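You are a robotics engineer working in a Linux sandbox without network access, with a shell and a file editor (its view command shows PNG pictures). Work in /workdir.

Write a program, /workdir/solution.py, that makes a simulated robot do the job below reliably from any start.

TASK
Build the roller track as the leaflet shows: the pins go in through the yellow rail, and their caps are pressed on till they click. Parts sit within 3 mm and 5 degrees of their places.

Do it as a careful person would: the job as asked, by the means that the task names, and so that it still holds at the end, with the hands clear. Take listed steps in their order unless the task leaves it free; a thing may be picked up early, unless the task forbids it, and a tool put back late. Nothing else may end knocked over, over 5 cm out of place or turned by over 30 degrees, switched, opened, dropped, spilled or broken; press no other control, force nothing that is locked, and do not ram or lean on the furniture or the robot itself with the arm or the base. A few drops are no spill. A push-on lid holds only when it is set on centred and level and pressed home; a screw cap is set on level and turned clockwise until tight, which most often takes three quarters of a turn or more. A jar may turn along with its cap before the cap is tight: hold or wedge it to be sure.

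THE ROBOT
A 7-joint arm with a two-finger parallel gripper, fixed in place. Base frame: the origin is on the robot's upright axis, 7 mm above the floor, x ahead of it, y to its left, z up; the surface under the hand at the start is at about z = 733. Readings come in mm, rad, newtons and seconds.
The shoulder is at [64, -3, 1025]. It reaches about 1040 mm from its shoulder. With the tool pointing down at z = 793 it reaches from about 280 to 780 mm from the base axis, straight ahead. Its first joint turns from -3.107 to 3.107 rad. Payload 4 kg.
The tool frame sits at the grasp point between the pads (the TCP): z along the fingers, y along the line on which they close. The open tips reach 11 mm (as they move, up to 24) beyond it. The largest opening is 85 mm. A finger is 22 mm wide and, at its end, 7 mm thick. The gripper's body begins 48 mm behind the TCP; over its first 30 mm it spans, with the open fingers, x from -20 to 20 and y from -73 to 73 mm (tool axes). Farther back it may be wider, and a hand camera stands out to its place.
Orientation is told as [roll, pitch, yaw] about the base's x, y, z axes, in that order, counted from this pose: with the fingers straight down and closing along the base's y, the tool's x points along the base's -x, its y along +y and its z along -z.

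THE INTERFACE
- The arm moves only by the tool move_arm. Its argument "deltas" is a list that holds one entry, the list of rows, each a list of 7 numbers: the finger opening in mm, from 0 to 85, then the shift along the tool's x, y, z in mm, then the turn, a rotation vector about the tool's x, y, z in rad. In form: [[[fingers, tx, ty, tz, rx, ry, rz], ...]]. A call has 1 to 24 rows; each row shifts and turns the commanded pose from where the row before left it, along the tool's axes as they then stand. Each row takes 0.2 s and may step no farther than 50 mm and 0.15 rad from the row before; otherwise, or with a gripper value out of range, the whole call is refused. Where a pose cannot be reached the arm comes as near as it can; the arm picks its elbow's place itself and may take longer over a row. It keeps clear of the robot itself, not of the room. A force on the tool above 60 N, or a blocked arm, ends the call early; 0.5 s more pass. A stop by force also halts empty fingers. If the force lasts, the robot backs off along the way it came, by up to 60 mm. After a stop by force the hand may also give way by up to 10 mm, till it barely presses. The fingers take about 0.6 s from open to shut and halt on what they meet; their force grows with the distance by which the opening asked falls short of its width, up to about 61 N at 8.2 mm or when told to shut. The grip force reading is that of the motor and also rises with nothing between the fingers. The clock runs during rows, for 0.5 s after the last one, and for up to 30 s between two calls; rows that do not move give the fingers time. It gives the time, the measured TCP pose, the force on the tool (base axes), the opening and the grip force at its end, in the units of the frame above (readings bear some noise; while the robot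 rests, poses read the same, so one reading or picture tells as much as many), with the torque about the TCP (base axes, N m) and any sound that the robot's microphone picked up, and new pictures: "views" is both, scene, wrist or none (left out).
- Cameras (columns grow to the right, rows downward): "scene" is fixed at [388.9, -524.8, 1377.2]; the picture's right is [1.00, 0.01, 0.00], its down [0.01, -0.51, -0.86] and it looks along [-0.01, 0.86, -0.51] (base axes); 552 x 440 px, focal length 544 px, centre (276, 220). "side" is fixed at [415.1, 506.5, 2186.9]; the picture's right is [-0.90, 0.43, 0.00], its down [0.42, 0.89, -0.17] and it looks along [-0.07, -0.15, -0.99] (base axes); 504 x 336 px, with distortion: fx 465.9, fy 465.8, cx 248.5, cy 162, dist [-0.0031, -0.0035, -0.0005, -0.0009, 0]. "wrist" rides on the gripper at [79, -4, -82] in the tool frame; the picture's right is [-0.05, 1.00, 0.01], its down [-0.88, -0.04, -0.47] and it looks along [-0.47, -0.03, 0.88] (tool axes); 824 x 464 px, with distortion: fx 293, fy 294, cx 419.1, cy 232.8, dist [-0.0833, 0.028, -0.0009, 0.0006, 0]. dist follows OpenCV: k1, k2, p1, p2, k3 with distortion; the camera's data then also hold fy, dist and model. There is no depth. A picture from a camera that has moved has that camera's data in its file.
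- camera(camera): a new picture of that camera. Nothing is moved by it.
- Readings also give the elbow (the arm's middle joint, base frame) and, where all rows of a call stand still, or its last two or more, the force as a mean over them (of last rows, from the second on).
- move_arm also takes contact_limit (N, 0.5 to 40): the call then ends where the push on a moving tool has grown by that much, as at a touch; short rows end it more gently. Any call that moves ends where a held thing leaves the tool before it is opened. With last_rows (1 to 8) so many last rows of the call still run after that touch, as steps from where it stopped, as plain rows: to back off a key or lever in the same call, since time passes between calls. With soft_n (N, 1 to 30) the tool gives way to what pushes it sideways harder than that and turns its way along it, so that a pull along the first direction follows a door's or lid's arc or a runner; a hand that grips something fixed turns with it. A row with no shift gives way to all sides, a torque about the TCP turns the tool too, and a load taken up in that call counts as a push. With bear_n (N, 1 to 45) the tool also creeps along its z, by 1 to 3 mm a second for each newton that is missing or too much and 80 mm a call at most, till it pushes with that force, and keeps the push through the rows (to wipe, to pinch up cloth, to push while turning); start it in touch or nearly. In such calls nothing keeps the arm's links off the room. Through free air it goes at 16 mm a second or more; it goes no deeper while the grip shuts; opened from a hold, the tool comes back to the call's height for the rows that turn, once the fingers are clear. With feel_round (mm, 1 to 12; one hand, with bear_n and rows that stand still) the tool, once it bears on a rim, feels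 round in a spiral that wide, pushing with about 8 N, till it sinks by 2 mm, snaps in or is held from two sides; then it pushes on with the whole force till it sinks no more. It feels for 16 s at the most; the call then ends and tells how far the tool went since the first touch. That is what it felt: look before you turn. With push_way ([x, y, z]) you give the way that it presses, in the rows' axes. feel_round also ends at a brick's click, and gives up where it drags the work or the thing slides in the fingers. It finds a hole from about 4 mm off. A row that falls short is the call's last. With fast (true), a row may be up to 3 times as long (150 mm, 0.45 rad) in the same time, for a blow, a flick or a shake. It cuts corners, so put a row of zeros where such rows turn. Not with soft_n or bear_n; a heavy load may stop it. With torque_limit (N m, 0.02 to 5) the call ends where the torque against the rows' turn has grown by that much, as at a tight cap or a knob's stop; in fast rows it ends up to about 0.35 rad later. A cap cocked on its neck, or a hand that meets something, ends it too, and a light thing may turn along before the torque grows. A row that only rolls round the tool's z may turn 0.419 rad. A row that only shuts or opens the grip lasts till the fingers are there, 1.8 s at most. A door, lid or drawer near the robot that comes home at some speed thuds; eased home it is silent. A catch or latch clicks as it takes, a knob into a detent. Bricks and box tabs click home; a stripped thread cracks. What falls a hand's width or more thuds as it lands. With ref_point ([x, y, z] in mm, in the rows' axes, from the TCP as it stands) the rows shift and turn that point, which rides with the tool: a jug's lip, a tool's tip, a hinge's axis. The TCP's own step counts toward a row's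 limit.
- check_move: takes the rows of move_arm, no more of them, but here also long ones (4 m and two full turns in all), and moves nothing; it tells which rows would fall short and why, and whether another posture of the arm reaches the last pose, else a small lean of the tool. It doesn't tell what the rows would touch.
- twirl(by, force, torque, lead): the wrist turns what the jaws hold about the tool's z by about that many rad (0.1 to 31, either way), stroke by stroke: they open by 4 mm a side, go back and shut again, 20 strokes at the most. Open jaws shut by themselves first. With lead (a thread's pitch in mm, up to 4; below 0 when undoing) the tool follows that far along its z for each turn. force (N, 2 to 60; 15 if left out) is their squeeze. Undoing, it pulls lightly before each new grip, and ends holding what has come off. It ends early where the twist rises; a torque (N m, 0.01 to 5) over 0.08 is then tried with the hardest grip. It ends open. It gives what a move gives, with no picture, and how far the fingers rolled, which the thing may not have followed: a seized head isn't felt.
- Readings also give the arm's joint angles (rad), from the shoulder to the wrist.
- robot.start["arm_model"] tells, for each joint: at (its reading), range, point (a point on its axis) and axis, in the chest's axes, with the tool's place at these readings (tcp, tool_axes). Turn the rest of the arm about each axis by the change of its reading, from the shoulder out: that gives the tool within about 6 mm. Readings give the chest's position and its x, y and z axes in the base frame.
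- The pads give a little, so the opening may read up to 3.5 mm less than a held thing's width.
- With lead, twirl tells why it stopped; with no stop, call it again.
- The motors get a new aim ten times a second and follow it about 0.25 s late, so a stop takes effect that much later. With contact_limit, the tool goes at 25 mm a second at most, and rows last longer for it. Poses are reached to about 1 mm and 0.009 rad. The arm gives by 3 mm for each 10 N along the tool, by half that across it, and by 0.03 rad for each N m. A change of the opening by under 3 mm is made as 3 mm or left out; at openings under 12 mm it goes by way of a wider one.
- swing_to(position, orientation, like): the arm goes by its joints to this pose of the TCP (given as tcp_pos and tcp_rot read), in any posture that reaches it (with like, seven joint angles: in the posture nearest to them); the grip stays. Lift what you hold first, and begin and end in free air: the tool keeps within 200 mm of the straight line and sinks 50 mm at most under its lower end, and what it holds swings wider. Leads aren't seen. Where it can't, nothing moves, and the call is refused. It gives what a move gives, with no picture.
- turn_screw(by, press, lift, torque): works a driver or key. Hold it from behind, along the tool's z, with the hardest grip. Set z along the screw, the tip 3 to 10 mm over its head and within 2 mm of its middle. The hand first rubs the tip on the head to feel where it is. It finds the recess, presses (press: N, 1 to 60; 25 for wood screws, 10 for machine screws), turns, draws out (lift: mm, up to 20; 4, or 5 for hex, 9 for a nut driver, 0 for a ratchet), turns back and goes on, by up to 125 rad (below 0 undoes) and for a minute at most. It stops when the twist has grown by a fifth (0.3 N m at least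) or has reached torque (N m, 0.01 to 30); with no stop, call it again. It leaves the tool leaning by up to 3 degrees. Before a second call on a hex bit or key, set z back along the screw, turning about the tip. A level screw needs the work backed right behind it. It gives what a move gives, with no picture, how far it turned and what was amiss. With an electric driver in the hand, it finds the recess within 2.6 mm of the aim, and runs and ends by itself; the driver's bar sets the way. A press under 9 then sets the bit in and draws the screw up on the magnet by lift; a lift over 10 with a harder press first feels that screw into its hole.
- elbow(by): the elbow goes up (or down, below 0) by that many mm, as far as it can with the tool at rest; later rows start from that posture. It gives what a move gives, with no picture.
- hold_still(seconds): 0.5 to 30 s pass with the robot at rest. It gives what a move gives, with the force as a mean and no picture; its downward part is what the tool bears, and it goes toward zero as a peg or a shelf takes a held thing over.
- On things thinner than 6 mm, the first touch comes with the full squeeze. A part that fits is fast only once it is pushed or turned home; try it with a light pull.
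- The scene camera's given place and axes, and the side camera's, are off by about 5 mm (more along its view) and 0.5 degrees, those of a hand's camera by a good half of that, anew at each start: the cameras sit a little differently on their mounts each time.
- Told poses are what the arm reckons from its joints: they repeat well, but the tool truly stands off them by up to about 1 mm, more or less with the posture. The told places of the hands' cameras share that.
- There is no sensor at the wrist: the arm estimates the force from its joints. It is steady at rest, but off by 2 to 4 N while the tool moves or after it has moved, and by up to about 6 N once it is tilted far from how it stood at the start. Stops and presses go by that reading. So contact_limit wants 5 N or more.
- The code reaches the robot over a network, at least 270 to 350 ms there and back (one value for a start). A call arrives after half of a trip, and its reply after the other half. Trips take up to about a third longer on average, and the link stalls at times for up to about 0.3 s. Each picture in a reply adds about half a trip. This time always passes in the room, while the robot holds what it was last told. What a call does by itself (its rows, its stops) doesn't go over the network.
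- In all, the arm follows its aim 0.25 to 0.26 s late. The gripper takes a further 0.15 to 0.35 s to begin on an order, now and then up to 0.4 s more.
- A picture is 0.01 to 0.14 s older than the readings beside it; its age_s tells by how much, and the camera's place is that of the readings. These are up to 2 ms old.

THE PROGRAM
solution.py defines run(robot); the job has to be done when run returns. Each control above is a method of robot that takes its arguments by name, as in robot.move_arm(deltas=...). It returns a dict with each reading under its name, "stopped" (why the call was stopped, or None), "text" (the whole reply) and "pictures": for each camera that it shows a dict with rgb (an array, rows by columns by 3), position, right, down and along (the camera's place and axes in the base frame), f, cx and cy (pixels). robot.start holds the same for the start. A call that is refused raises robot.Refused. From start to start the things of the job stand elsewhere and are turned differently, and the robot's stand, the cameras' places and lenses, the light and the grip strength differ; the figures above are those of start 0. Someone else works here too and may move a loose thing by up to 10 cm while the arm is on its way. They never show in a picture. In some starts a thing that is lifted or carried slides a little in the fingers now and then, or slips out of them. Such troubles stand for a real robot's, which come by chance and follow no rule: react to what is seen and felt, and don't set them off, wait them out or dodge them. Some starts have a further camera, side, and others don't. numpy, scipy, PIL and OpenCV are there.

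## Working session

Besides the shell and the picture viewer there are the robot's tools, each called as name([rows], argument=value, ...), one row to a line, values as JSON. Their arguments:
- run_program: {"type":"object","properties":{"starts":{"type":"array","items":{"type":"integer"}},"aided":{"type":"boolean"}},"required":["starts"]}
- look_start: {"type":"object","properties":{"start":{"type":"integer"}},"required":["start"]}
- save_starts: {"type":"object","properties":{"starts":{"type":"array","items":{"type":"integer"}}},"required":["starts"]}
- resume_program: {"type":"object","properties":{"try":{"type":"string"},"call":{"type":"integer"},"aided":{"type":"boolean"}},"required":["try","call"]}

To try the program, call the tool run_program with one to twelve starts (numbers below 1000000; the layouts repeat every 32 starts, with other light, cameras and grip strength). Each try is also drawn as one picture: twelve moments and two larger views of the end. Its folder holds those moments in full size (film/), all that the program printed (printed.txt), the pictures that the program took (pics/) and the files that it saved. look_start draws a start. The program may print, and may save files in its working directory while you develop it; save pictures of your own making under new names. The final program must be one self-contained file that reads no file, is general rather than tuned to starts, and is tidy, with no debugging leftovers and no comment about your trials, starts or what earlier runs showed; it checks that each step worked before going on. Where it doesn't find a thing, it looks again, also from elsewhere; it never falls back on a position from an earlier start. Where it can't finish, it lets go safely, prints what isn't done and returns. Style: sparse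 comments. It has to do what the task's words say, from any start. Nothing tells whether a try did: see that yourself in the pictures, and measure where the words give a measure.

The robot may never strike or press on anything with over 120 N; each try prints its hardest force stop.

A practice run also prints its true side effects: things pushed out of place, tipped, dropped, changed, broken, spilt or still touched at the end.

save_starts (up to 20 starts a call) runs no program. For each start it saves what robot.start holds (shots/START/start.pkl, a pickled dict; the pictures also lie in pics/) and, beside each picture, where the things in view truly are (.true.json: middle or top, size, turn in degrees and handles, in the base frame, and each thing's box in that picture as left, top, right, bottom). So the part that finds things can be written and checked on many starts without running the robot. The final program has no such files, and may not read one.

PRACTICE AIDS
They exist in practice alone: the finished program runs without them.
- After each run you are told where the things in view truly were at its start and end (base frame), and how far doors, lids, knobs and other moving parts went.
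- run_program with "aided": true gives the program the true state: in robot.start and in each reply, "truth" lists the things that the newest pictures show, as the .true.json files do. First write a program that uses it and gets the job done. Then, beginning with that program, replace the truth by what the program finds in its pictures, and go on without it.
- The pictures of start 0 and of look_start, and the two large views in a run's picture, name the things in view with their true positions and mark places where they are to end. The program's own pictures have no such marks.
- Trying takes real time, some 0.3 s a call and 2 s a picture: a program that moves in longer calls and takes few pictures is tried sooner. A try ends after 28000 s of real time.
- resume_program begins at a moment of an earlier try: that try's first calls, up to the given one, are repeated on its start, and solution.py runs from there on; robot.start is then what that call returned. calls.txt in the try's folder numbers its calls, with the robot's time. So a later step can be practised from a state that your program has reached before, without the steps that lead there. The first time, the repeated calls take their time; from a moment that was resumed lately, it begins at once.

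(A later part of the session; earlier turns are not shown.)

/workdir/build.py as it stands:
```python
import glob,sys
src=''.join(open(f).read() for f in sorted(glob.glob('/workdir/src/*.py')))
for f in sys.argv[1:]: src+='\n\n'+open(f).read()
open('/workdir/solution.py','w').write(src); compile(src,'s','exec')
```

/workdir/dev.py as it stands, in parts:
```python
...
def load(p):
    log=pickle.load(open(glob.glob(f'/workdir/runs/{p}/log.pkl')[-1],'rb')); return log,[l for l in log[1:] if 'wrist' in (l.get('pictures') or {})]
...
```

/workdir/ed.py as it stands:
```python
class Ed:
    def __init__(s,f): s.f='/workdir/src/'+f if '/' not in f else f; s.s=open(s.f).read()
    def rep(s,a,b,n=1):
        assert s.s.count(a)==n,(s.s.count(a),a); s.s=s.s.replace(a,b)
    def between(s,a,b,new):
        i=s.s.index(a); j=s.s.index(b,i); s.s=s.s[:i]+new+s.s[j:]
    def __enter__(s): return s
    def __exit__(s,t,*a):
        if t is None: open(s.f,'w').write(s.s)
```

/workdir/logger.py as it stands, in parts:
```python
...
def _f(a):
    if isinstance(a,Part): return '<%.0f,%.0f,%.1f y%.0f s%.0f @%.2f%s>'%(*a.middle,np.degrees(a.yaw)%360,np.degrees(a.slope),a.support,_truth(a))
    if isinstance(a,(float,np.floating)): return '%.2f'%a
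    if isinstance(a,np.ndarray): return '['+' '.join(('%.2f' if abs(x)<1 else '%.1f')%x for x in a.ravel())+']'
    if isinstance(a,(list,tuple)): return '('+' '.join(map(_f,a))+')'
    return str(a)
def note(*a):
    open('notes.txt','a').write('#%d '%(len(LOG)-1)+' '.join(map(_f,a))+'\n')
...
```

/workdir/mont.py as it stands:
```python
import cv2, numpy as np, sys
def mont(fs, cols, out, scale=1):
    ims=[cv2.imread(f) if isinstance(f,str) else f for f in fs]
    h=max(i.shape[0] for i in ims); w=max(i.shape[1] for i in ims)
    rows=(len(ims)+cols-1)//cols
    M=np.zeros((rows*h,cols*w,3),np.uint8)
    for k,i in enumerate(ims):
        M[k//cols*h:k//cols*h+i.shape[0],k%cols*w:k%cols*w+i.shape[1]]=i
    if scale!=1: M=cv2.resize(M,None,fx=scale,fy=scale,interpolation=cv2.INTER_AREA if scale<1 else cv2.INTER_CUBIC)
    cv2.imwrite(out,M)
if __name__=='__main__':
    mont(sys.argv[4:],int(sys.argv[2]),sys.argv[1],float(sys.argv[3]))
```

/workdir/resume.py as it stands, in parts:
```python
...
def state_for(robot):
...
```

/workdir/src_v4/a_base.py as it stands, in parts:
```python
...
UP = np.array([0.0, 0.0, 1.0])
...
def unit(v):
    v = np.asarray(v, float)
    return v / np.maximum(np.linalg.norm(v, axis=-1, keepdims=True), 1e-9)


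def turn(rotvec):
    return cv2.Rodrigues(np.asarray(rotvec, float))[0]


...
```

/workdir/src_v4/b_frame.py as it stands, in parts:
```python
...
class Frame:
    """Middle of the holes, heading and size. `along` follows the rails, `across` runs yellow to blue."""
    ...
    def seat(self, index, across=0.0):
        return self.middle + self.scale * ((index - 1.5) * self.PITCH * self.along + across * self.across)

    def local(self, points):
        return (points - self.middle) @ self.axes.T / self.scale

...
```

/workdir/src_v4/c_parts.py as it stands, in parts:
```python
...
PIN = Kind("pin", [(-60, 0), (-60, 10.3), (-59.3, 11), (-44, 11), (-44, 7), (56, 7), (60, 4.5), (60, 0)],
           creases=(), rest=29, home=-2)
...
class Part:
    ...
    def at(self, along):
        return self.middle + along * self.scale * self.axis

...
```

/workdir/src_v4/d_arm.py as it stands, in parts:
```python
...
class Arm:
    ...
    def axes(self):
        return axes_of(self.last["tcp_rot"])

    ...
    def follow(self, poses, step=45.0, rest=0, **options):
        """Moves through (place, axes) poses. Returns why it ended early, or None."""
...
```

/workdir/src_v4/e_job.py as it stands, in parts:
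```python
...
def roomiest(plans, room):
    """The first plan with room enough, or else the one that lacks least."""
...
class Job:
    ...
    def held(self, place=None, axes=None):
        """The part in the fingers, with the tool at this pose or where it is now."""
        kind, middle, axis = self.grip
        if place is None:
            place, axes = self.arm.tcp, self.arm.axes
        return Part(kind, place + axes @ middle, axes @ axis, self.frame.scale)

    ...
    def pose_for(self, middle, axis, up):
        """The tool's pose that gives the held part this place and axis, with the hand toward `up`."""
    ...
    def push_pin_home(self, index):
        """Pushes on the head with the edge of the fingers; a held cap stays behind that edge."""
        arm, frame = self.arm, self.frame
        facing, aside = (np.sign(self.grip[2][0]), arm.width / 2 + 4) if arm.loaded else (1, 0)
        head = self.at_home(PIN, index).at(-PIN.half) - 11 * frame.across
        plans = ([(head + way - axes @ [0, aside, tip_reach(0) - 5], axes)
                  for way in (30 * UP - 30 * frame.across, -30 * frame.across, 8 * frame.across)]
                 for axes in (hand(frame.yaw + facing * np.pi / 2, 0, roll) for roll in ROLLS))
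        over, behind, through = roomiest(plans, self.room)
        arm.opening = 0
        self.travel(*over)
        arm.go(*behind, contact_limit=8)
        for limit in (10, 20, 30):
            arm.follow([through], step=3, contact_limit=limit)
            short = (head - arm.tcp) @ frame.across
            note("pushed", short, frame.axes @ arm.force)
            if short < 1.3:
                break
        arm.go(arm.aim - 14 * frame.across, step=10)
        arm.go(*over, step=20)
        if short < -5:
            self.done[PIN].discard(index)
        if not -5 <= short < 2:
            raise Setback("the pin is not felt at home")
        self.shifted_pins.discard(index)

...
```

```bash
cd /workdir && cat show.py pv.py state.py resume.py x3.py
```

```text
from dev import *
p=sys.argv[1]; log,_=load(p)
a,b=int(sys.argv[2]),int(sys.argv[3])
for i in range(a,min(b+1,len(log))):
    l=log[i]; n,k=l['_call']; k=dict(k); d=k.pop('deltas',None)
    print(i,l['_tag'][-32:],'t%.1f'%l['time'],len(d[0]) if d else n,k,np.array(l['tcp_pos']),np.array(l['tcp_rot']),'F',np.array(l['contact_force']),'w',l['gripper_width'],(l['stopped'] or '')[:50])
from dev import *
# pv.py out cols scale run:idx,idx run:idx
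ims=[]
for a in sys.argv[4:]:
    p,ii=a.split(':'); log,_=load(p)
    for i in map(int,ii.split(',')):
        j=i
        while 'wrist' not in (log[j].get('pictures') or {}): j-=1
        im=np.ascontiguousarray(np.asarray(log[j]['pictures']['wrist']['rgb'])[...,::-1]).astype(np.uint8)
        cv2.putText(im,f'{p} #{j}',(5,22),0,.7,(0,255,0),2); ims.append(im)
mont(ims,int(sys.argv[2]),sys.argv[1],float(sys.argv[3]))
# state.py RUN N... : replays a run offline with its own solution.py, dumps the job state after call N
import sys,pickle,numpy as np,os,types
run=sys.argv[1]; Ns=sorted(map(int,sys.argv[2:]))
log=pickle.load(open(f'/workdir/runs/{run}/log.pkl','rb'))
src=open(f'/workdir/runs/{run}/solution.py').read().split('import pickle, traceback')[0]
G={'note':lambda *a:None}; exec(compile(src,'sol','exec'),G)
class P(pickle.Pickler):
    def persistent_id(s,o):
        if isinstance(o,Fake): return ('robot',)
        t=type(o).__name__
        if t=='Kind': return ('kind',o.name)
        if t in('Job','Arm','Frame','Part','Leaflet','View'): return ('obj',t,o.__dict__)
class Fake:
    class Refused(Exception): pass
    start=log[0]; n=0
    def __getattr__(s,name):
        if name.startswith('__'): raise AttributeError
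        def f(**k):
            if s.n in Ns:
                fr=sys._getframe(); L={}
                while fr:
                    if fr.f_code.co_name in('press_cap','insert_pin','lay_roller'): L={a:b for a,b in fr.f_locals.items() if a in('index','frame','up')}
                    fr=fr.f_back
                P(open(f'/workdir/runs/{run}/state{s.n}.pkl','wb')).dump((job,L,AIM[0]))
                if s.n==Ns[-1]: sys.exit()
            s.n+=1; assert log[s.n]['_call'][0]==name,(s.n,name)
            AIM[0]=(job.arm.aim.copy(),job.arm.aim_axes.copy(),job.arm.opening)
            return log[s.n]
        return f
AIM=[None]
job=G['Job'](Fake()); job.build()
def restore(robot,path):
    class U(pickle.Unpickler):
        def persistent_load(s,i):
            if i[0]=='robot': return robot
            if i[0]=='kind': return {'roller':ROLLER,'pin':PIN,'cap':CAP}[i[1]]
            o=object.__new__(globals()[i[1]])
            if i[1]=='Job': o.__dict__.update(Job(types.SimpleNamespace(start=FIRST)).__dict__)
            if i[1]=='Arm': o.__dict__.update(Arm(types.SimpleNamespace(start=FIRST)).__dict__)
            o.__dict__.update(i[2]); return o
    import types
    FIRST=pickle.load(open('/workdir/shots/0/start.pkl','rb'))
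    job,L,aim=U(open(path,'rb')).load()
    job.arm.aim,job.arm.aim_axes,job.arm.opening=aim; job.arm.last=robot.start
    return job,L
def state_for(robot):
    import glob
    for f in glob.glob('/workdir/runs/*/state*.pkl'):
        job,L=restore(robot,f)
        n=int(f.split('state')[-1][:-4]); line=open(f.rsplit('/',1)[0]+'/calls.txt').read().split('\n')[n-1]
        if abs(float(line.split()[1])-robot.start['time'])<1.5 and np.linalg.norm(job.arm.aim-job.arm.tcp)<12:
            print('state',f); return job,L
    raise Exception('no state %s'%robot.start['time'])
def hook(self,index,frame,up,pitch=0):
    arm,tilt=self.arm,rad(25)
    def hooked(tilt, up):
        axis = -frame.across * np.cos(tilt) - up * np.sin(tilt)
        over = up * np.cos(tilt) - frame.across * np.sin(tilt)
        rest = self.at_home(PIN, index, frame).at(PIN.half - 6.3) + 7 * frame.scale * up
        return rest - frame.scale * (7.4 * axis + 7.3 * over), axis
    place, axes = self.pose_for(*hooked(tilt, up), up)
    arm.go(place + 9 * frame.across + 20 * up, axes, step=10)
    arm.settle(place + 9 * frame.across + 1.5 * up, axes)
    arm.clicks=0
    arm.go(place + 1.5 * up, step=3, rest=2)
    arm.go(place - 3.5 * up, step=2, rest=2)
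    poses = [self.pose_for(*hooked(angle, up), up) for angle in np.linspace(tilt, 0, 9)[1:]]
    arm.follow([(place - 3.5 * up, axes) for place, axes in poses], rest=2)
def trial(self,frame,up,kind,k,load,pitch):
    arm,ahead=self.arm,-frame.across
    side=np.cross(up,ahead); centre=self.held().at(4.5)
    def pose(advance,shift,tilt):
        axis=turn(tilt+pitch*side)@ahead
        return self.pose_for(centre+advance*ahead+shift-4.5*frame.scale*axis,axis,up)
    adv=lambda:(self.held().at(4.5)-centre)@ahead
    out=[]; advance=0
    def rec(): out.append('%.1f/%.0f'%(adv(),-arm.force@ahead))
    if kind=='orbit':
        def at(a,p): return pose(a,load*(np.cos(p)*side+.75*np.sin(p)*up),k*np.cross(np.sin(p)*side-np.cos(p)*up,ahead))
        p=-np.pi/2
        arm.go(*at(0,p),step=5)
        for rev in range(7):
            arm.follow([at(advance+min(6.6*k*d,2.0),p+d) for d in np.linspace(0,2*np.pi,13)[1:]])
            rec(); advance=adv()
            if arm.clicks: break
    else:
        angle=0
        for stroke in range(10):
            way=(-1)**stroke
            if kind=='pull' and stroke>=2:
                arm.go(*pose(advance-1.5,0*side,angle*up),step=5,rest=2); advance=adv()
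            arm.go(*pose(advance,way*load*side,angle*up),step=5,rest=2)
            goal=-k*way; advance+=7*abs(goal-angle); angle=goal
            arm.go(*pose(advance,way*load*side,angle*up),rest=2)
            rec(); advance=adv()
            if arm.clicks: break
    note(kind,k,load,pitch,'SNAP' if arm.clicks else '----',len(out),' '.join(out),'gap',frame.local(self.held().at(8))[1]-46,frame.axes@arm.force)
    arm.go(*pose(advance,0*side,0*up),step=4,rest=1)
    arm.follow([pose(-22,0*side,0*up)],step=4,rest=2)
    if adv()>-15: note('not off',frame.axes@arm.force); arm.follow([pose(-32,0*side,0*up)],step=4,rest=2)
    return arm.clicks
def _run(robot):
    job,L=state_for(robot)
    index,up=L['index'],L['up']; arm=job.arm
    job.check_hold(); frame=job.frame_from_here()
    home=arm.aim,arm.aim_axes
    for v in VARIANTS:
        hook(job,index,frame,up)
        ok=trial(job,frame,up,*v)
        arm.go(arm.aim+24*UP)
        job.push_pin_home(index)
        job.travel(*home); job.check_hold()
VARIANTS=[('orbit',.04,12,0),('orbit',.025,12,0),('orbit',.04,12,.05),('orbit',.04,12,-.05),('orbit',.04,8,0),('orbit',.04,17,0),('orbit',.055,12,0),('orbit',.04,12,.1),('orbit',.04,12,-.1),('rock',.1,12,0)]
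```

```bash
cd /workdir && python3 show.py 028_start136 144 159 | cut -c1-230; python3 - <<'E'
from dev import *
log,_=load('028_start136')
for i in (144,159,160,161,162,163,164,176,195,210,242,260,262,264,272,273,282):
    T=[(t['centre'],t['tilt']) for t in log[i].get('truth') or [] if t['name']=='axle pin' and t['centre'][2]>770]
    if T: print(i,T)
for i in range(396,402): print(i,log[i].get('heard'),log[i]['stopped'],log[i]['gripper_width'])
for i in range(425,434): print(i,log[i].get('heard'),log[i]['stopped'],log[i]['gripper_width'],log[i]['contact_force'])
E
```

```text
144 insert_pin>travel>go t285.0 3 {'contact_limit': 15, 'views': 'wrist'} [755.  228.4 813.3] [-0.05  0.24  2.4 ] F [ 1.7 -0.8 -1.6] w 21.5 
145 insert_pin>settle>go t287.5 4 {'contact_limit': 15} [756.7 256.2 802.6] [-0.05  0.24  2.4 ] F [ 1.5  0.7 -2.9] w 21.5 
146 insert_pin>push_to t290.3 10 {'contact_limit': 10} [744.3 267.3 800.3] [-0.06  0.23  2.4 ] F [ 3.  -1.1 -1.1] w 21.5 
147 insert_pin>push_to t295.5 22 {'contact_limit': 16} [687.5 319.3 795.2] [-0.06  0.18  2.39] F [12.3 -4.9 -8. ] w 21.5 
148 insert_pin>release>jaws t298.2 3 {} [687.5 319.3 795.2] [-0.05  0.18  2.39] F [ 2.3  0.6 -1.6] w 33.6 
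149 insert_pin>release t299.8 3 {} [675.7 328.2 830.6] [-0.05  0.16  2.39] F [ 0.8  1.4 -0.5] w 33.6 
150 pin>push_pin_home>travel>rise>go t301.3 1 {} [676.2 327.8 841.4] [-0.05  0.16  2.39] F [ 1.9  1.7 -0.3] w 0.0 
151 insert_pin>push_pin_home>travel t303.3 2 {} [712.5 296.6 841.4] [-0.05  0.    2.4 ] F [ 0.4  1.3 -2.1] w 0.0 
152 sert_pin>push_pin_home>travel>go t305.7 2 {'contact_limit': 15, 'views': 'wrist'} [712.5 294.8 826.5] [-0.05  0.    2.4 ] F [ 2.9 -0.3 -1. ] w 0.0 
153 insert_pin>push_pin_home>go t308.0 1 {'contact_limit': 8} [712.8 295.  796.1] [-0.05  0.    2.4 ] F [ 1.6  1.6 -2.4] w 0.0 
154 insert_pin>push_pin_home t311.0 13 {'contact_limit': 10} [699.8 306.3 796.9] [-0.05  0.01  2.4 ] F [ 3.8 -0.6 -1.9] w 0.0 stopped in row 11: the force on the tool changed b
155 insert_pin>push_pin_home t313.6 7 {'contact_limit': 20} [698.8 306.2 797.6] [-0.06  0.03  2.39] F [ 3.4 -0.1 -0.4] w 0.0 stopped in row 7: the force on the tool changed by
156 insert_pin>push_pin_home t315.9 7 {'contact_limit': 30} [697.  305.8 798.4] [-0.06  0.05  2.37] F [ 20.1 -12.2  -1.6] w 0.0 
157 insert_pin>push_pin_home>go t317.2 2 {} [694.3 312.4 796.7] [-0.06  0.03  2.38] F [ 3.  -0.8 -0.3] w 0.0 
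158 insert_pin>push_pin_home>go t318.4 2 {} [710.9 295.9 826.4] [-0.06  0.03  2.38] F [ 1.  -0.5 -3.8] w 0.0 
159 ck>find>look_over>travel>rise>go t320.0 1 {} [711.2 296.4 841.2] [-0.06  0.03  2.38] F [ 1.7  1.1 -0.7] w 80.3 
144 [([717.0, 263.0, 793.0], 94)]
159 [([643.0, 360.0, 777.0], 90)]
160 [([643.0, 360.0, 777.0], 90)]
161 [([643.0, 360.0, 777.0], 90)]
162 [([643.0, 360.0, 777.0], 90)]
163 [([643.0, 360.0, 777.0], 90)]
164 [([643.0, 360.0, 777.0], 90)]
176 [([643.0, 360.0, 777.0], 90), ([679.0, 221.0, 793.0], 94)]
195 [([643.0, 360.0, 777.0], 90), ([603.0, 321.0, 777.0], 90)]
210 [([643.0, 360.0, 777.0], 90), ([603.0, 321.0, 777.0], 90), ([641.0, 180.0, 792.0], 94)]
242 [([643.0, 360.0, 777.0], 90), ([603.0, 321.0, 777.0], 90), ([564.0, 281.0, 777.0], 90), ([634.0, 172.0, 794.0], 94)]
260 [([643.0, 360.0, 777.0], 90), ([603.0, 321.0, 777.0], 90), ([564.0, 281.0, 777.0], 90), ([526.0, 240.0, 777.0], 90)]
262 [([643.0, 360.0, 777.0], 90), ([603.0, 321.0, 777.0], 90), ([564.0, 281.0, 777.0], 90), ([526.0, 240.0, 777.0], 90)]
264 [([643.0, 360.0, 777.0], 90), ([603.0, 321.0, 777.0], 90), ([564.0, 281.0, 777.0], 90), ([526.0, 240.0, 777.0], 90)]
272 [([643.0, 360.0, 777.0], 90), ([603.0, 321.0, 777.0], 90), ([564.0, 281.0, 777.0], 90), ([526.0, 240.0, 777.0], 90)]
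273 [([643.0, 360.0, 777.0], 90), ([603.0, 321.0, 777.0], 90), ([564.0, 281.0, 777.0], 90), ([526.0, 240.0, 777.0], 90)]
282 [([639.0, 364.0, 777.0], 90), ([603.0, 321.0, 777.0], 90), ([564.0, 281.0, 777.0], 90), ([526.0, 240.0, 777.0], 90)]
396 None None 21.5
397 None None 22.0
398 None None 21.5
399 None stopped in row 7: the held thing left the tool; the commanded pose is now the measured one 0.0
400 None None 83.5
401 None None 85.3
425 None None 30.4 [0.3, 0.6, -0.6]
426 None None 30.4 [0.3, 0.6, -0.6]
427 None None 30.4 [2.1, 1.2, 2.1]
428 None None 21.5 [2.1, 1.2, 2.4]
429 None None 21.5 [2.9, 0.2, -0.9]
430 None None 21.5 [2.8, 1.6, -1.6]
431 None None 21.5 [-0.6, 1.0, -1.5]
432 None None 21.5 [1.2, 0.6, -0.2]
433 None None 21.5 [2.7, 1.4, 0.4]
```

```bash
cd /workdir && rm -f runs/*/state*.pkl && python3 state.py 028_start136 146 && cat > x4.py <<'E'
def _run(robot):
    self,L=state_for(robot)
    index,up,frame=L['index'],L['up'],L['frame']; arm=self.arm
    hole=frame.seat(index,-Frame.HALF_WIDTH)
    def pose(depth,yaw=0,pitch=0,twist=0):
        axis=unit(frame.across+yaw*frame.along+pitch*UP)
        return self.pose_for(hole+(depth-PIN.half)*frame.scale*axis,axis,turn(twist*frame.across)@up)
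    def d(): return frame.local(self.held().at(PIN.half))[1]+Frame.HALF_WIDTH
    def rec(): return '%.1f'%d()+_f(frame.axes@arm.force)
    arm.follow([pose(20,0,-.025),pose(40),pose(85)],step=4,rest=1)
    note('start',rec(),frame.axes@self.held().axis,np.array(arm.last['torque'])@frame.axes.T)
    for yaw,pitch in ((0,0),(0,.01),(0,.02),(0,-.01),(.01,0),(-.01,0),(0,0)):
        arm.follow([pose(85,yaw,pitch)],step=4,rest=1)
        arm.follow([pose(99,yaw,pitch)],step=4,contact_limit=16)
        note('straight',yaw,pitch,rec(),frame.axes@self.held().axis)
    for kind,a in (('orbit',.02),('twist',.1),('yaw',.02),('pitch',.02),('orbit',.01),('orbit',.035)):
        arm.follow([pose(85,0,-.005)],step=4,rest=1)
        arm.follow([pose(99,0,-.005)],step=4,contact_limit=16)
        out=[rec()]
        for k in range(4):
            P=np.linspace(0,np.pi/2,4)[1:]+k*np.pi/2
            arm.follow([pose(99,a*np.sin(p)*(kind in('orbit','yaw')),a*np.cos(p)*(kind=='orbit')+a*np.sin(p)*(kind=='pitch'),a*np.sin(p)*(kind=='twist')) for p in P],step=4)
            out.append(rec())
        note(kind,a,' '.join(out))
E
python3 build.py logger.py resume.py x4.py; ls runs/028_start136
```

```text
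calls.txt
film
film.png
log.pkl
notes.txt
pics
printed.txt
solution.py
state146.pkl
```

resume_program(try="028_start136", call=146, aided=true)

```text
start 136: the program ran to its end; ended at 375 s after 51 calls; force stops 0; side effects: track pin is still touched; picture: runs/029_start136/film.png
truly, at the start (base frame, mm): roller middle [288.0, 452.0, 767.0], turned 62.0 degrees; axle pin middle [763.0, 26.0, 760.0], turned -76.0 degrees; roller middle [318.0, 506.0, 767.0], turned -118.0 degrees; axle pin middle [774.0, 76.0, 760.0], turned -12.0 degrees; roller middle [347.0, 560.0, 767.0], turned 67.0 degrees; axle pin middle [785.0, 127.0, 760.0], turned -12.0 degrees; roller middle [376.0, 615.0, 767.0], turned -118.0 degrees; axle pin middle [796.0, 178.0, 760.0], turned -14.0 degrees; axle cap middle [404.0, 334.0, 764.0], turned -56.0 degrees; axle cap middle [425.0, 381.0, 764.0], turned -22.0 degrees; axle cap middle [445.0, 428.0, 764.0], turned -115.0 degrees; axle cap middle [466.0, 476.0, 764.0], turned -115.0 degrees; pin board middle [772.0, 103.0, 744.0], turned -12.0 degrees
truly, at the end (base frame, mm): roller middle [637.0, 366.0, 776.0], turned -134.0 degrees; axle pin middle [649.0, 355.0, 777.0], turned -134.0 degrees; roller middle [600.0, 324.0, 776.0], turned 48.0 degrees; axle pin middle [774.0, 76.0, 760.0], turned -47.0 degrees; roller middle [562.0, 283.0, 776.0], turned -132.0 degrees; axle pin middle [785.0, 127.0, 760.0], turned -47.0 degrees; roller middle [525.0, 241.0, 776.0], turned 48.0 degrees; axle pin middle [796.0, 178.0, 760.0], turned -59.0 degrees; axle cap middle [404.0, 334.0, 764.0], turned -56.0 degrees; axle cap middle [425.0, 381.0, 764.0], turned -22.0 degrees; axle cap middle [445.0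, 428.0, 764.0], turned -115.0 degrees; axle cap middle [466.0, 476.0, 764.0], turned -115.0 degrees; leaflet middle [788.0, 531.0, 855.0], turned -29.0 degrees; pin board middle [772.0, 103.0, 744.0], turned -12.0 degrees; cap board middle [435.0, 405.0, 745.0], turned -23.0 degrees; roller board middle [332.0, 533.0, 746.0], turned -28.0 degrees
state /workdir/runs/028_start136/state146.pkl
calls 52 pics 0 time 374.9 cpu 1
```

```bash
cd /workdir && cat runs/029_*/notes.txt | cut -c1-250
```

```text
#1 start 85.3[1.4 -0.77 -3.0] [-0.00 1.00 0.01] [0.05 0.14 -0.02]
#3 straight 0 0 91.5[5.9 -9.9 -4.9] [0.00 1.00 -0.01]
#5 straight 0 0.01 92.0[3.8 -9.0 -4.2] [0.00 1.00 0.01]
#7 straight 0 0.02 92.4[1.00 -9.7 -4.3] [-0.00 1.00 0.02]
#9 straight 0 -0.01 92.0[5.1 -8.1 -6.2] [0.01 1.00 -0.02]
#11 straight 0.01 0 91.8[2.2 -8.7 -5.5] [0.01 1.00 -0.01]
#13 straight -0.01 0 92.0[1.0 -9.0 -4.6] [-0.01 1.00 -0.01]
#15 straight 0 0 91.6[4.8 -8.2 -4.5] [0.00 1.00 -0.01]
#21 orbit 0.02 91.6[3.7 -9.6 -3.8] 93.1[4.7 -7.4 -6.4] 93.3[3.7 -7.2 -4.7] 94.0[2.9 -5.1 -4.0] 94.1[0.77 -6.8 -3.8]
#27 twist 0.10 92.5[4.0 -7.6 -1.8] 94.0[2.5 -5.1 -1.5] 94.3[3.9 -5.6 -2.5] 94.6[6.2 -6.7 -4.1] 94.9[2.0 -5.3 -2.4]
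#33 yaw 0.02 93.2[2.6 -7.9 -2.3] 93.6[1.4 -7.8 -3.9] 94.2[3.2 -6.8 -2.6] 94.4[3.7 -5.4 -1.5] 94.5[5.1 -4.5 -2.7]
#39 pitch 0.02 93.2[4.0 -6.2 -2.6] 94.6[2.9 -3.9 -2.6] 94.7[3.2 -5.0 -2.1] 94.5[3.6 -4.3 -2.1] 94.7[3.6 -4.8 -2.9]
#45 orbit 0.01 94.0[0.45 -6.0 -3.1] 94.5[3.0 -6.8 -3.4] 94.5[2.1 -4.8 -2.1] 94.9[4.1 -5.1 0.20] 95.1[3.4 -4.9 -0.20]
#51 orbit 0.04 94.4[4.2 -5.8 -3.4] 95.0[4.2 -8.6 -3.6] 95.3[3.5 -4.4 -2.2] 95.4[3.6 -2.6 -1.1] 96.0[1.9 -3.8 -3.0]
```

```bash
cd /workdir && for d in runs/02[78]_*; do echo -n "${d#runs/02?_start}:$(head -3 $d/notes.txt | grep frame | awk '{print $7}') "; done; python3 - <<'E'
s=open('x4.py').read()
s=s[:s.index("    for yaw,pitch in")]+'''    for frm,step,tw in ((70,30,0),(70,15,0),(70,10,0),(80,7,0),(85,4,0),(85,4,.2),(85,4,-.2),(85,4,.4),(85,4,-.4),(70,15,0)):
        arm.follow([pose(frm,0,0,tw)],step=8,rest=1)
        arm.follow([pose(99,0,0,tw)],step=step,rest=1)
        note('fast',frm,step,tw,rec())
'''
open('x4.py','w').write(s)
E
python3 build.py logger.py resume.py x4.py
```

```text
130:0.94 131:0.97 146:0.98 147:0.92 148:0.93 149:reach,
0.94 152:reach,
0.94 157:reach,
0.97 135:0.94 136:0.99 137:reach,
0.96 138:0.93 139:0.92 140:reach,
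0.96 141:reach,
0.99 143:reach,
0.96 150:0.99 155:0.93 156:0.95 158:0.95 
```

resume_program(try="028_start136", call=146, aided=true)

```text
start 136: the program ran to its end; ended at 331 s after 21 calls; force stops 0; side effects: track pin is still touched; picture: runs/030_start136/film.png
truly, at the start (base frame, mm): roller middle [288.0, 452.0, 767.0], turned 62.0 degrees; axle pin middle [763.0, 26.0, 760.0], turned -76.0 degrees; roller middle [318.0, 506.0, 767.0], turned -118.0 degrees; axle pin middle [774.0, 76.0, 760.0], turned -12.0 degrees; roller middle [347.0, 560.0, 767.0], turned 67.0 degrees; axle pin middle [785.0, 127.0, 760.0], turned -12.0 degrees; roller middle [376.0, 615.0, 767.0], turned -118.0 degrees; axle pin middle [796.0, 178.0, 760.0], turned -14.0 degrees; axle cap middle [404.0, 334.0, 764.0], turned -56.0 degrees; axle cap middle [425.0, 381.0, 764.0], turned -22.0 degrees; axle cap middle [445.0, 428.0, 764.0], turned -115.0 degrees; axle cap middle [466.0, 476.0, 764.0], turned -115.0 degrees; pin board middle [772.0, 103.0, 744.0], turned -12.0 degrees
truly, at the end (base frame, mm): roller middle [637.0, 366.0, 776.0], turned -137.0 degrees; axle pin middle [650.0, 354.0, 777.0], turned -137.0 degrees; roller middle [600.0, 324.0, 776.0], turned 48.0 degrees; axle pin middle [774.0, 76.0, 760.0], turned -47.0 degrees; roller middle [562.0, 283.0, 776.0], turned -132.0 degrees; axle pin middle [785.0, 127.0, 760.0], turned -47.0 degrees; roller middle [525.0, 241.0, 776.0], turned 48.0 degrees; axle pin middle [796.0, 178.0, 760.0], turned -59.0 degrees; axle cap middle [404.0, 334.0, 764.0], turned -56.0 degrees; axle cap middle [425.0, 381.0, 764.0], turned -22.0 degrees; axle cap middle [445.0, 428.0, 764.0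], turned -115.0 degrees; axle cap middle [466.0, 476.0, 764.0], turned -115.0 degrees; leaflet middle [788.0, 531.0, 855.0], turned -29.0 degrees; pin board middle [772.0, 103.0, 744.0], turned -12.0 degrees; cap board middle [435.0, 405.0, 745.0], turned -23.0 degrees; roller board middle [332.0, 533.0, 746.0], turned -28.0 degrees
state /workdir/runs/028_start136/state146.pkl
calls 22 pics 0 time 330.7 cpu 0
```

```bash
cd /workdir && cat runs/030_*/notes.txt | cut -c1-250
```

```text
#1 start 85.3[1.4 -0.77 -3.0] [-0.00 1.00 0.01] [0.05 0.14 -0.02]
#3 fast 70 30 0 93.3[4.7 -8.3 -4.8]
#5 fast 70 15 0 93.9[3.6 -6.7 -3.0]
#7 fast 70 10 0 94.3[3.9 -7.5 -3.0]
#9 fast 80 7 0 94.7[1.1 -6.8 -3.7]
#11 fast 85 4 0 94.0[4.3 -8.3 -3.9]
#13 fast 85 4 0.20 93.7[3.4 -7.6 -1.2]
#15 fast 85 4 -0.20 93.9[1.9 -5.3 -2.8]
#16   !! _run None {'out of reach, approached as far as the arm can': 'row 4 (row 4: the arm is stretched; short by 3.0 mm and 0.087 rad)'}
#17   !! _run None {'out of reach, approached as far as the arm can': 'row 1 (row 1: joint 4 at its end (1 is at the shoulder); short by 4.0 mm and 0.105 rad)'}
#17 fast 85 4 0.40 89.9[1.3 0.37 -1.0]
#19 fast 85 4 -0.40 94.4[5.5 -6.5 -4.4]
#21 fast 70 15 0 94.0[5.3 -5.0 -1.7]
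```

```bash
cd /workdir && grep -h "pushed\|pin in" runs/028_start143/notes.txt | head -8; grep -h reach runs/028_start143/notes.txt | cut -c1-300; python3 - <<'E'
s=open('x4.py').read()
s=s[:s.index("    for frm,step,tw in")]+'''    def off(depth,a,z):
        p,ax=pose(depth); return p+a*frame.along+z*UP,ax
    for z in (-1.5,-3,-5,-8):
        arm.follow([off(85,0,z)],step=8,rest=1)
        arm.follow([off(98,0,z)],step=4,rest=1)
        note('low',z,rec())
    for depth in (94,97):
        arm.follow([off(85,0,0)],step=8,rest=1)
        out=[]
        for z in (0,-2,-4,-6,-8,-11):
            arm.follow([off(depth,0,z)],step=4,rest=1); out.append(rec())
        note('sweep',depth,' '.join(out))
    for r in (4,8):
        arm.follow([off(85,0,0)],step=8,rest=1)
        arm.follow([off(97,0,0)],step=4,rest=1); out=[rec()]
        for k in range(4):
            arm.follow([off(97,r*np.sin(p),r*np.cos(p)) for p in np.linspace(0,np.pi/2,4)[1:]+k*np.pi/2],step=4); out.append(rec())
        note('orbit',r,' '.join(out))
'''
open('x4.py','w').write(s)
E
python3 build.py logger.py resume.py x4.py
```

```text
#149 pin in 13.81 (0 0) [2.0 -0.49 1.3]
#150 pin in 90.57 () [2.4 -9.1 -1.9]
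#157 pushed 13.61 [1.2 -0.96 1.1]
#158 pushed 12.78 [1.6 -2.1 0.10]
#159 pushed 0.20 [2.4 -10.3 2.1]
#182 pin in 13.94 (0 0) [0.69 -0.45 -1.7]
#183 pin in 90.64 () [2.0 -9.6 -1.0]
#190 pushed 12.99 [1.6 -0.97 0.70]
#12   !! find_frame>view_from>travel>raise_elbow None {'out of reach, approached as far as the arm can': 'row 1'}
```

resume_program(try="028_start136", call=146, aided=true)

```text
start 136: the program ran to its end; ended at 348 s after 35 calls; force stops 0; side effects: track pin is still touched; picture: runs/031_start136/film.png
truly, at the start (base frame, mm): roller middle [288.0, 452.0, 767.0], turned 62.0 degrees; axle pin middle [763.0, 26.0, 760.0], turned -76.0 degrees; roller middle [318.0, 506.0, 767.0], turned -118.0 degrees; axle pin middle [774.0, 76.0, 760.0], turned -12.0 degrees; roller middle [347.0, 560.0, 767.0], turned 67.0 degrees; axle pin middle [785.0, 127.0, 760.0], turned -12.0 degrees; roller middle [376.0, 615.0, 767.0], turned -118.0 degrees; axle pin middle [796.0, 178.0, 760.0], turned -14.0 degrees; axle cap middle [404.0, 334.0, 764.0], turned -56.0 degrees; axle cap middle [425.0, 381.0, 764.0], turned -22.0 degrees; axle cap middle [445.0, 428.0, 764.0], turned -115.0 degrees; axle cap middle [466.0, 476.0, 764.0], turned -115.0 degrees; pin board middle [772.0, 103.0, 744.0], turned -12.0 degrees
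truly, at the end (base frame, mm): roller middle [637.0, 366.0, 776.0], turned -135.0 degrees; axle pin middle [649.0, 355.0, 777.0], turned -135.0 degrees; roller middle [600.0, 324.0, 776.0], turned 48.0 degrees; axle pin middle [774.0, 76.0, 760.0], turned -47.0 degrees; roller middle [562.0, 283.0, 776.0], turned -132.0 degrees; axle pin middle [785.0, 127.0, 760.0], turned -47.0 degrees; roller middle [525.0, 241.0, 776.0], turned 48.0 degrees; axle pin middle [796.0, 178.0, 760.0], turned -59.0 degrees; axle cap middle [404.0, 334.0, 764.0], turned -56.0 degrees; axle cap middle [425.0, 381.0, 764.0], turned -22.0 degrees; axle cap middle [445.0, 428.0, 764.0], turned -115.0 degrees; axle cap middle [466.0, 476.0, 764.0], turned -115.0 degrees; leaflet middle [788.0, 531.0, 855.0], turned -29.0 degrees; pin board middle [772.0, 103.0, 744.0], turned -12.0 degrees; cap board middle [435.0, 405.0, 745.0], turned -23.0 degrees; roller board middle [332.0, 533.0, 746.0], turned -28.0 degrees
state /workdir/runs/028_start136/state146.pkl
calls 36 pics 0 time 347.4 cpu 0
```

```bash
cd /workdir && cat runs/031_*/notes.txt | cut -c1-250
```

```text
#1 start 85.0[1.9 -0.86 -4.3] [-0.00 1.00 0.00] [-0.10 0.22 -0.07]
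#3 low -1.50 92.8[3.1 -7.5 -1.6]
#5 low -3 93.1[3.6 -7.7 1.5]
#7 low -5 93.1[0.65 -6.3 3.3]
#9 low -8 92.8[0.14 -8.3 6.5]
#16 sweep 94 92.6[4.0 -4.6 -4.0] 92.6[1.8 -4.0 -2.0] 92.6[1.4 -3.7 1.5] 92.7[1.1 -2.7 4.0] 92.7[-0.23 -2.1 6.5] 92.4[-1.3 -2.8 9.6]
#23 sweep 97 92.6[4.0 -7.0 -5.1] 92.6[1.8 -7.0 -2.3] 92.7[1.9 -6.0 -0.60] 92.7[0.68 -5.6 2.1] 92.8[-1.6 -4.6 5.1] 92.7[-1.5 -4.9 6.6]
#29 orbit 4 92.0[2.0 -7.7 -3.3] 92.4[-4.6 -5.2 -1.2] 93.1[0.48 -5.3 0.70] 93.1[9.0 -6.8 -6.0] 93.1[5.3 -6.7 -9.2]
#35 orbit 8 91.9[1.1 -8.1 -2.9] 92.4[-11.7 -4.4 1.2] 93.0[-1.4 -5.3 4.6] 94.1[16.6 -8.9 -8.5] 94.4[7.9 -6.5 -13.6]
```

```bash
cd /workdir && python3 - <<'E'
from dev import *
for r in ('028_start136','028_start143','028_start135','028_start139'):
    log,_=load(r)
    print(r,[(i,l['_tag'][-16:],l['heard']) for i,l in enumerate(log) if l.get('heard')])
E
for r in 028_start143 028_start135 027_start147 028_start137 028_start141 027_start149 027_start152; do echo $r; grep -h "pushed\|pin in .* () " runs/$r/notes.txt | awk '{printf "%s %s %s; ",$2,$3,$4}'; echo; done; grep -h "pin in .* () " runs/02[15]_*/notes.txt | awk '{printf "%s ",$4}'
```

```text
028_start136 [(292, '>press_all_round', 'snap'), (331, '>press_all_round', 'snap'), (364, '>press_all_round', 'snap'), (447, '>press_all_round', 'snap')]
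028_start143 [(294, '>press_all_round', 'snap'), (331, '>press_all_round', 'snap'), (360, '>press_all_round', 'snap'), (395, '>press_all_round', 'snap')]
028_start135 [(297, '>press_all_round', 'snap'), (329, '>press_all_round', 'snap'), (359, '>press_all_round', 'snap'), (392, '>press_all_round', 'snap')]
028_start139 [(289, '>press_all_round', 'snap'), (323, '>press_all_round', 'snap'), (354, '>press_all_round', 'snap'), (387, '>press_all_round', 'snap')]
028_start143
pin in 90.57; pushed 13.61 [1.2; pushed 12.78 [1.6; pushed 0.20 [2.4; pin in 90.64; pushed 12.99 [1.6; pushed 0.29 [-0.51; pin in 90.58; pushed 13.29 [0.70; pushed 0.20 [1.7; pin in 89.74; pushed 12.95 [-0.44; pushed 12.74 [0.15; pushed 0.22 [1.8; 
028_start135
pin in 100.92; pushed 0.11 [2.7; pin in 99.21; pushed 0.11 [0.43; pin in 90.54; pushed 0.31 [0.43; pin in 91.09; pushed -0.10 [-1.1; 
027_start147
pin in 91.12; pushed -0.16 [-0.78; pin in 91.19; pushed -0.40 [1.1; pin in 101.13; pushed -0.47 [0.93; pin in 99.56; pushed -0.36 [0.97; 
028_start137
pin in 91.30; pushed 0.50 [0.78; pin in 99.32; pushed 0.51 [1.3; pin in 99.07; pushed 0.41 [1.1; pin in 98.65; pushed 0.35 [-0.28; 
028_start141
pin in 99.85; pushed 0.28 [-1.8; pin in 91.48; pushed 0.39 [-0.06; pin in 97.33; pushed 0.15 [0.88; pin in 98.59; pushed 0.06 [-0.49; 
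027_start149
pin in 98.51; pushed -0.05 [2.7; pin in 98.55; pushed -0.09 [0.28; pin in 91.90; pushed 0.05 [0.46; pin in 98.40; pushed -0.01 [0.24; 
027_start152
pin in 90.98; pushed -0.51 [0.48; pin in 99.88; pushed -0.42 [0.05; pin in 99.68; pushed -0.22 [-0.79; pin in 97.95; pushed -0.12 [-0.15; 
15.14 14.07 98.79 98.81 97.73 97.95 99.76 99.50 99.89 100.20 90.41 90.99 90.68 98.78 99.25 98.69 99.11 92.07 100.52 97.43 99.44 99.26 99.81 98.52 99.27 99.53 99.59 98.43 99.80 100.06 98.39 99.49 98.70 98.93 99.38 99.45 98.64 99.53 98.33 99.68 99.30 99.55 99.60 90.34 100.59 98.00 98.69 98.16 97.16 91.86 98.66 91.85 92.01 98.12 99.84 29.07 99.47 99.39 99.41 
```

```bash
cd /workdir && python3 - <<'E'
from ed import Ed
with Ed('e_job.py') as e:
    e.rep("""-30 * frame.across, 8 * frame.across)]""","""-30 * frame.across, 0)]""")
    e.rep("over, behind, through = roomiest(plans, self.room)","over, behind, (home, axes) = roomiest(plans, self.room)")
    e.rep("""        for limit in (10, 20, 30):
            arm.follow([through], step=3, contact_limit=limit)
""","""        for beyond in (6, 15, 25, 36):
            arm.follow([(home + beyond * frame.across, axes)], step=3, rest=2, contact_limit=30)
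""")
    e.rep('''"""Pushes on the head with the edge of the fingers; a held cap stays behind that edge."""''','''"""Pushes on the head, ever harder, with the edge of the fingers; a held cap stays behind that edge."""''')
E
python3 build.py logger.py dropper.py
```

```text
(no output)
```

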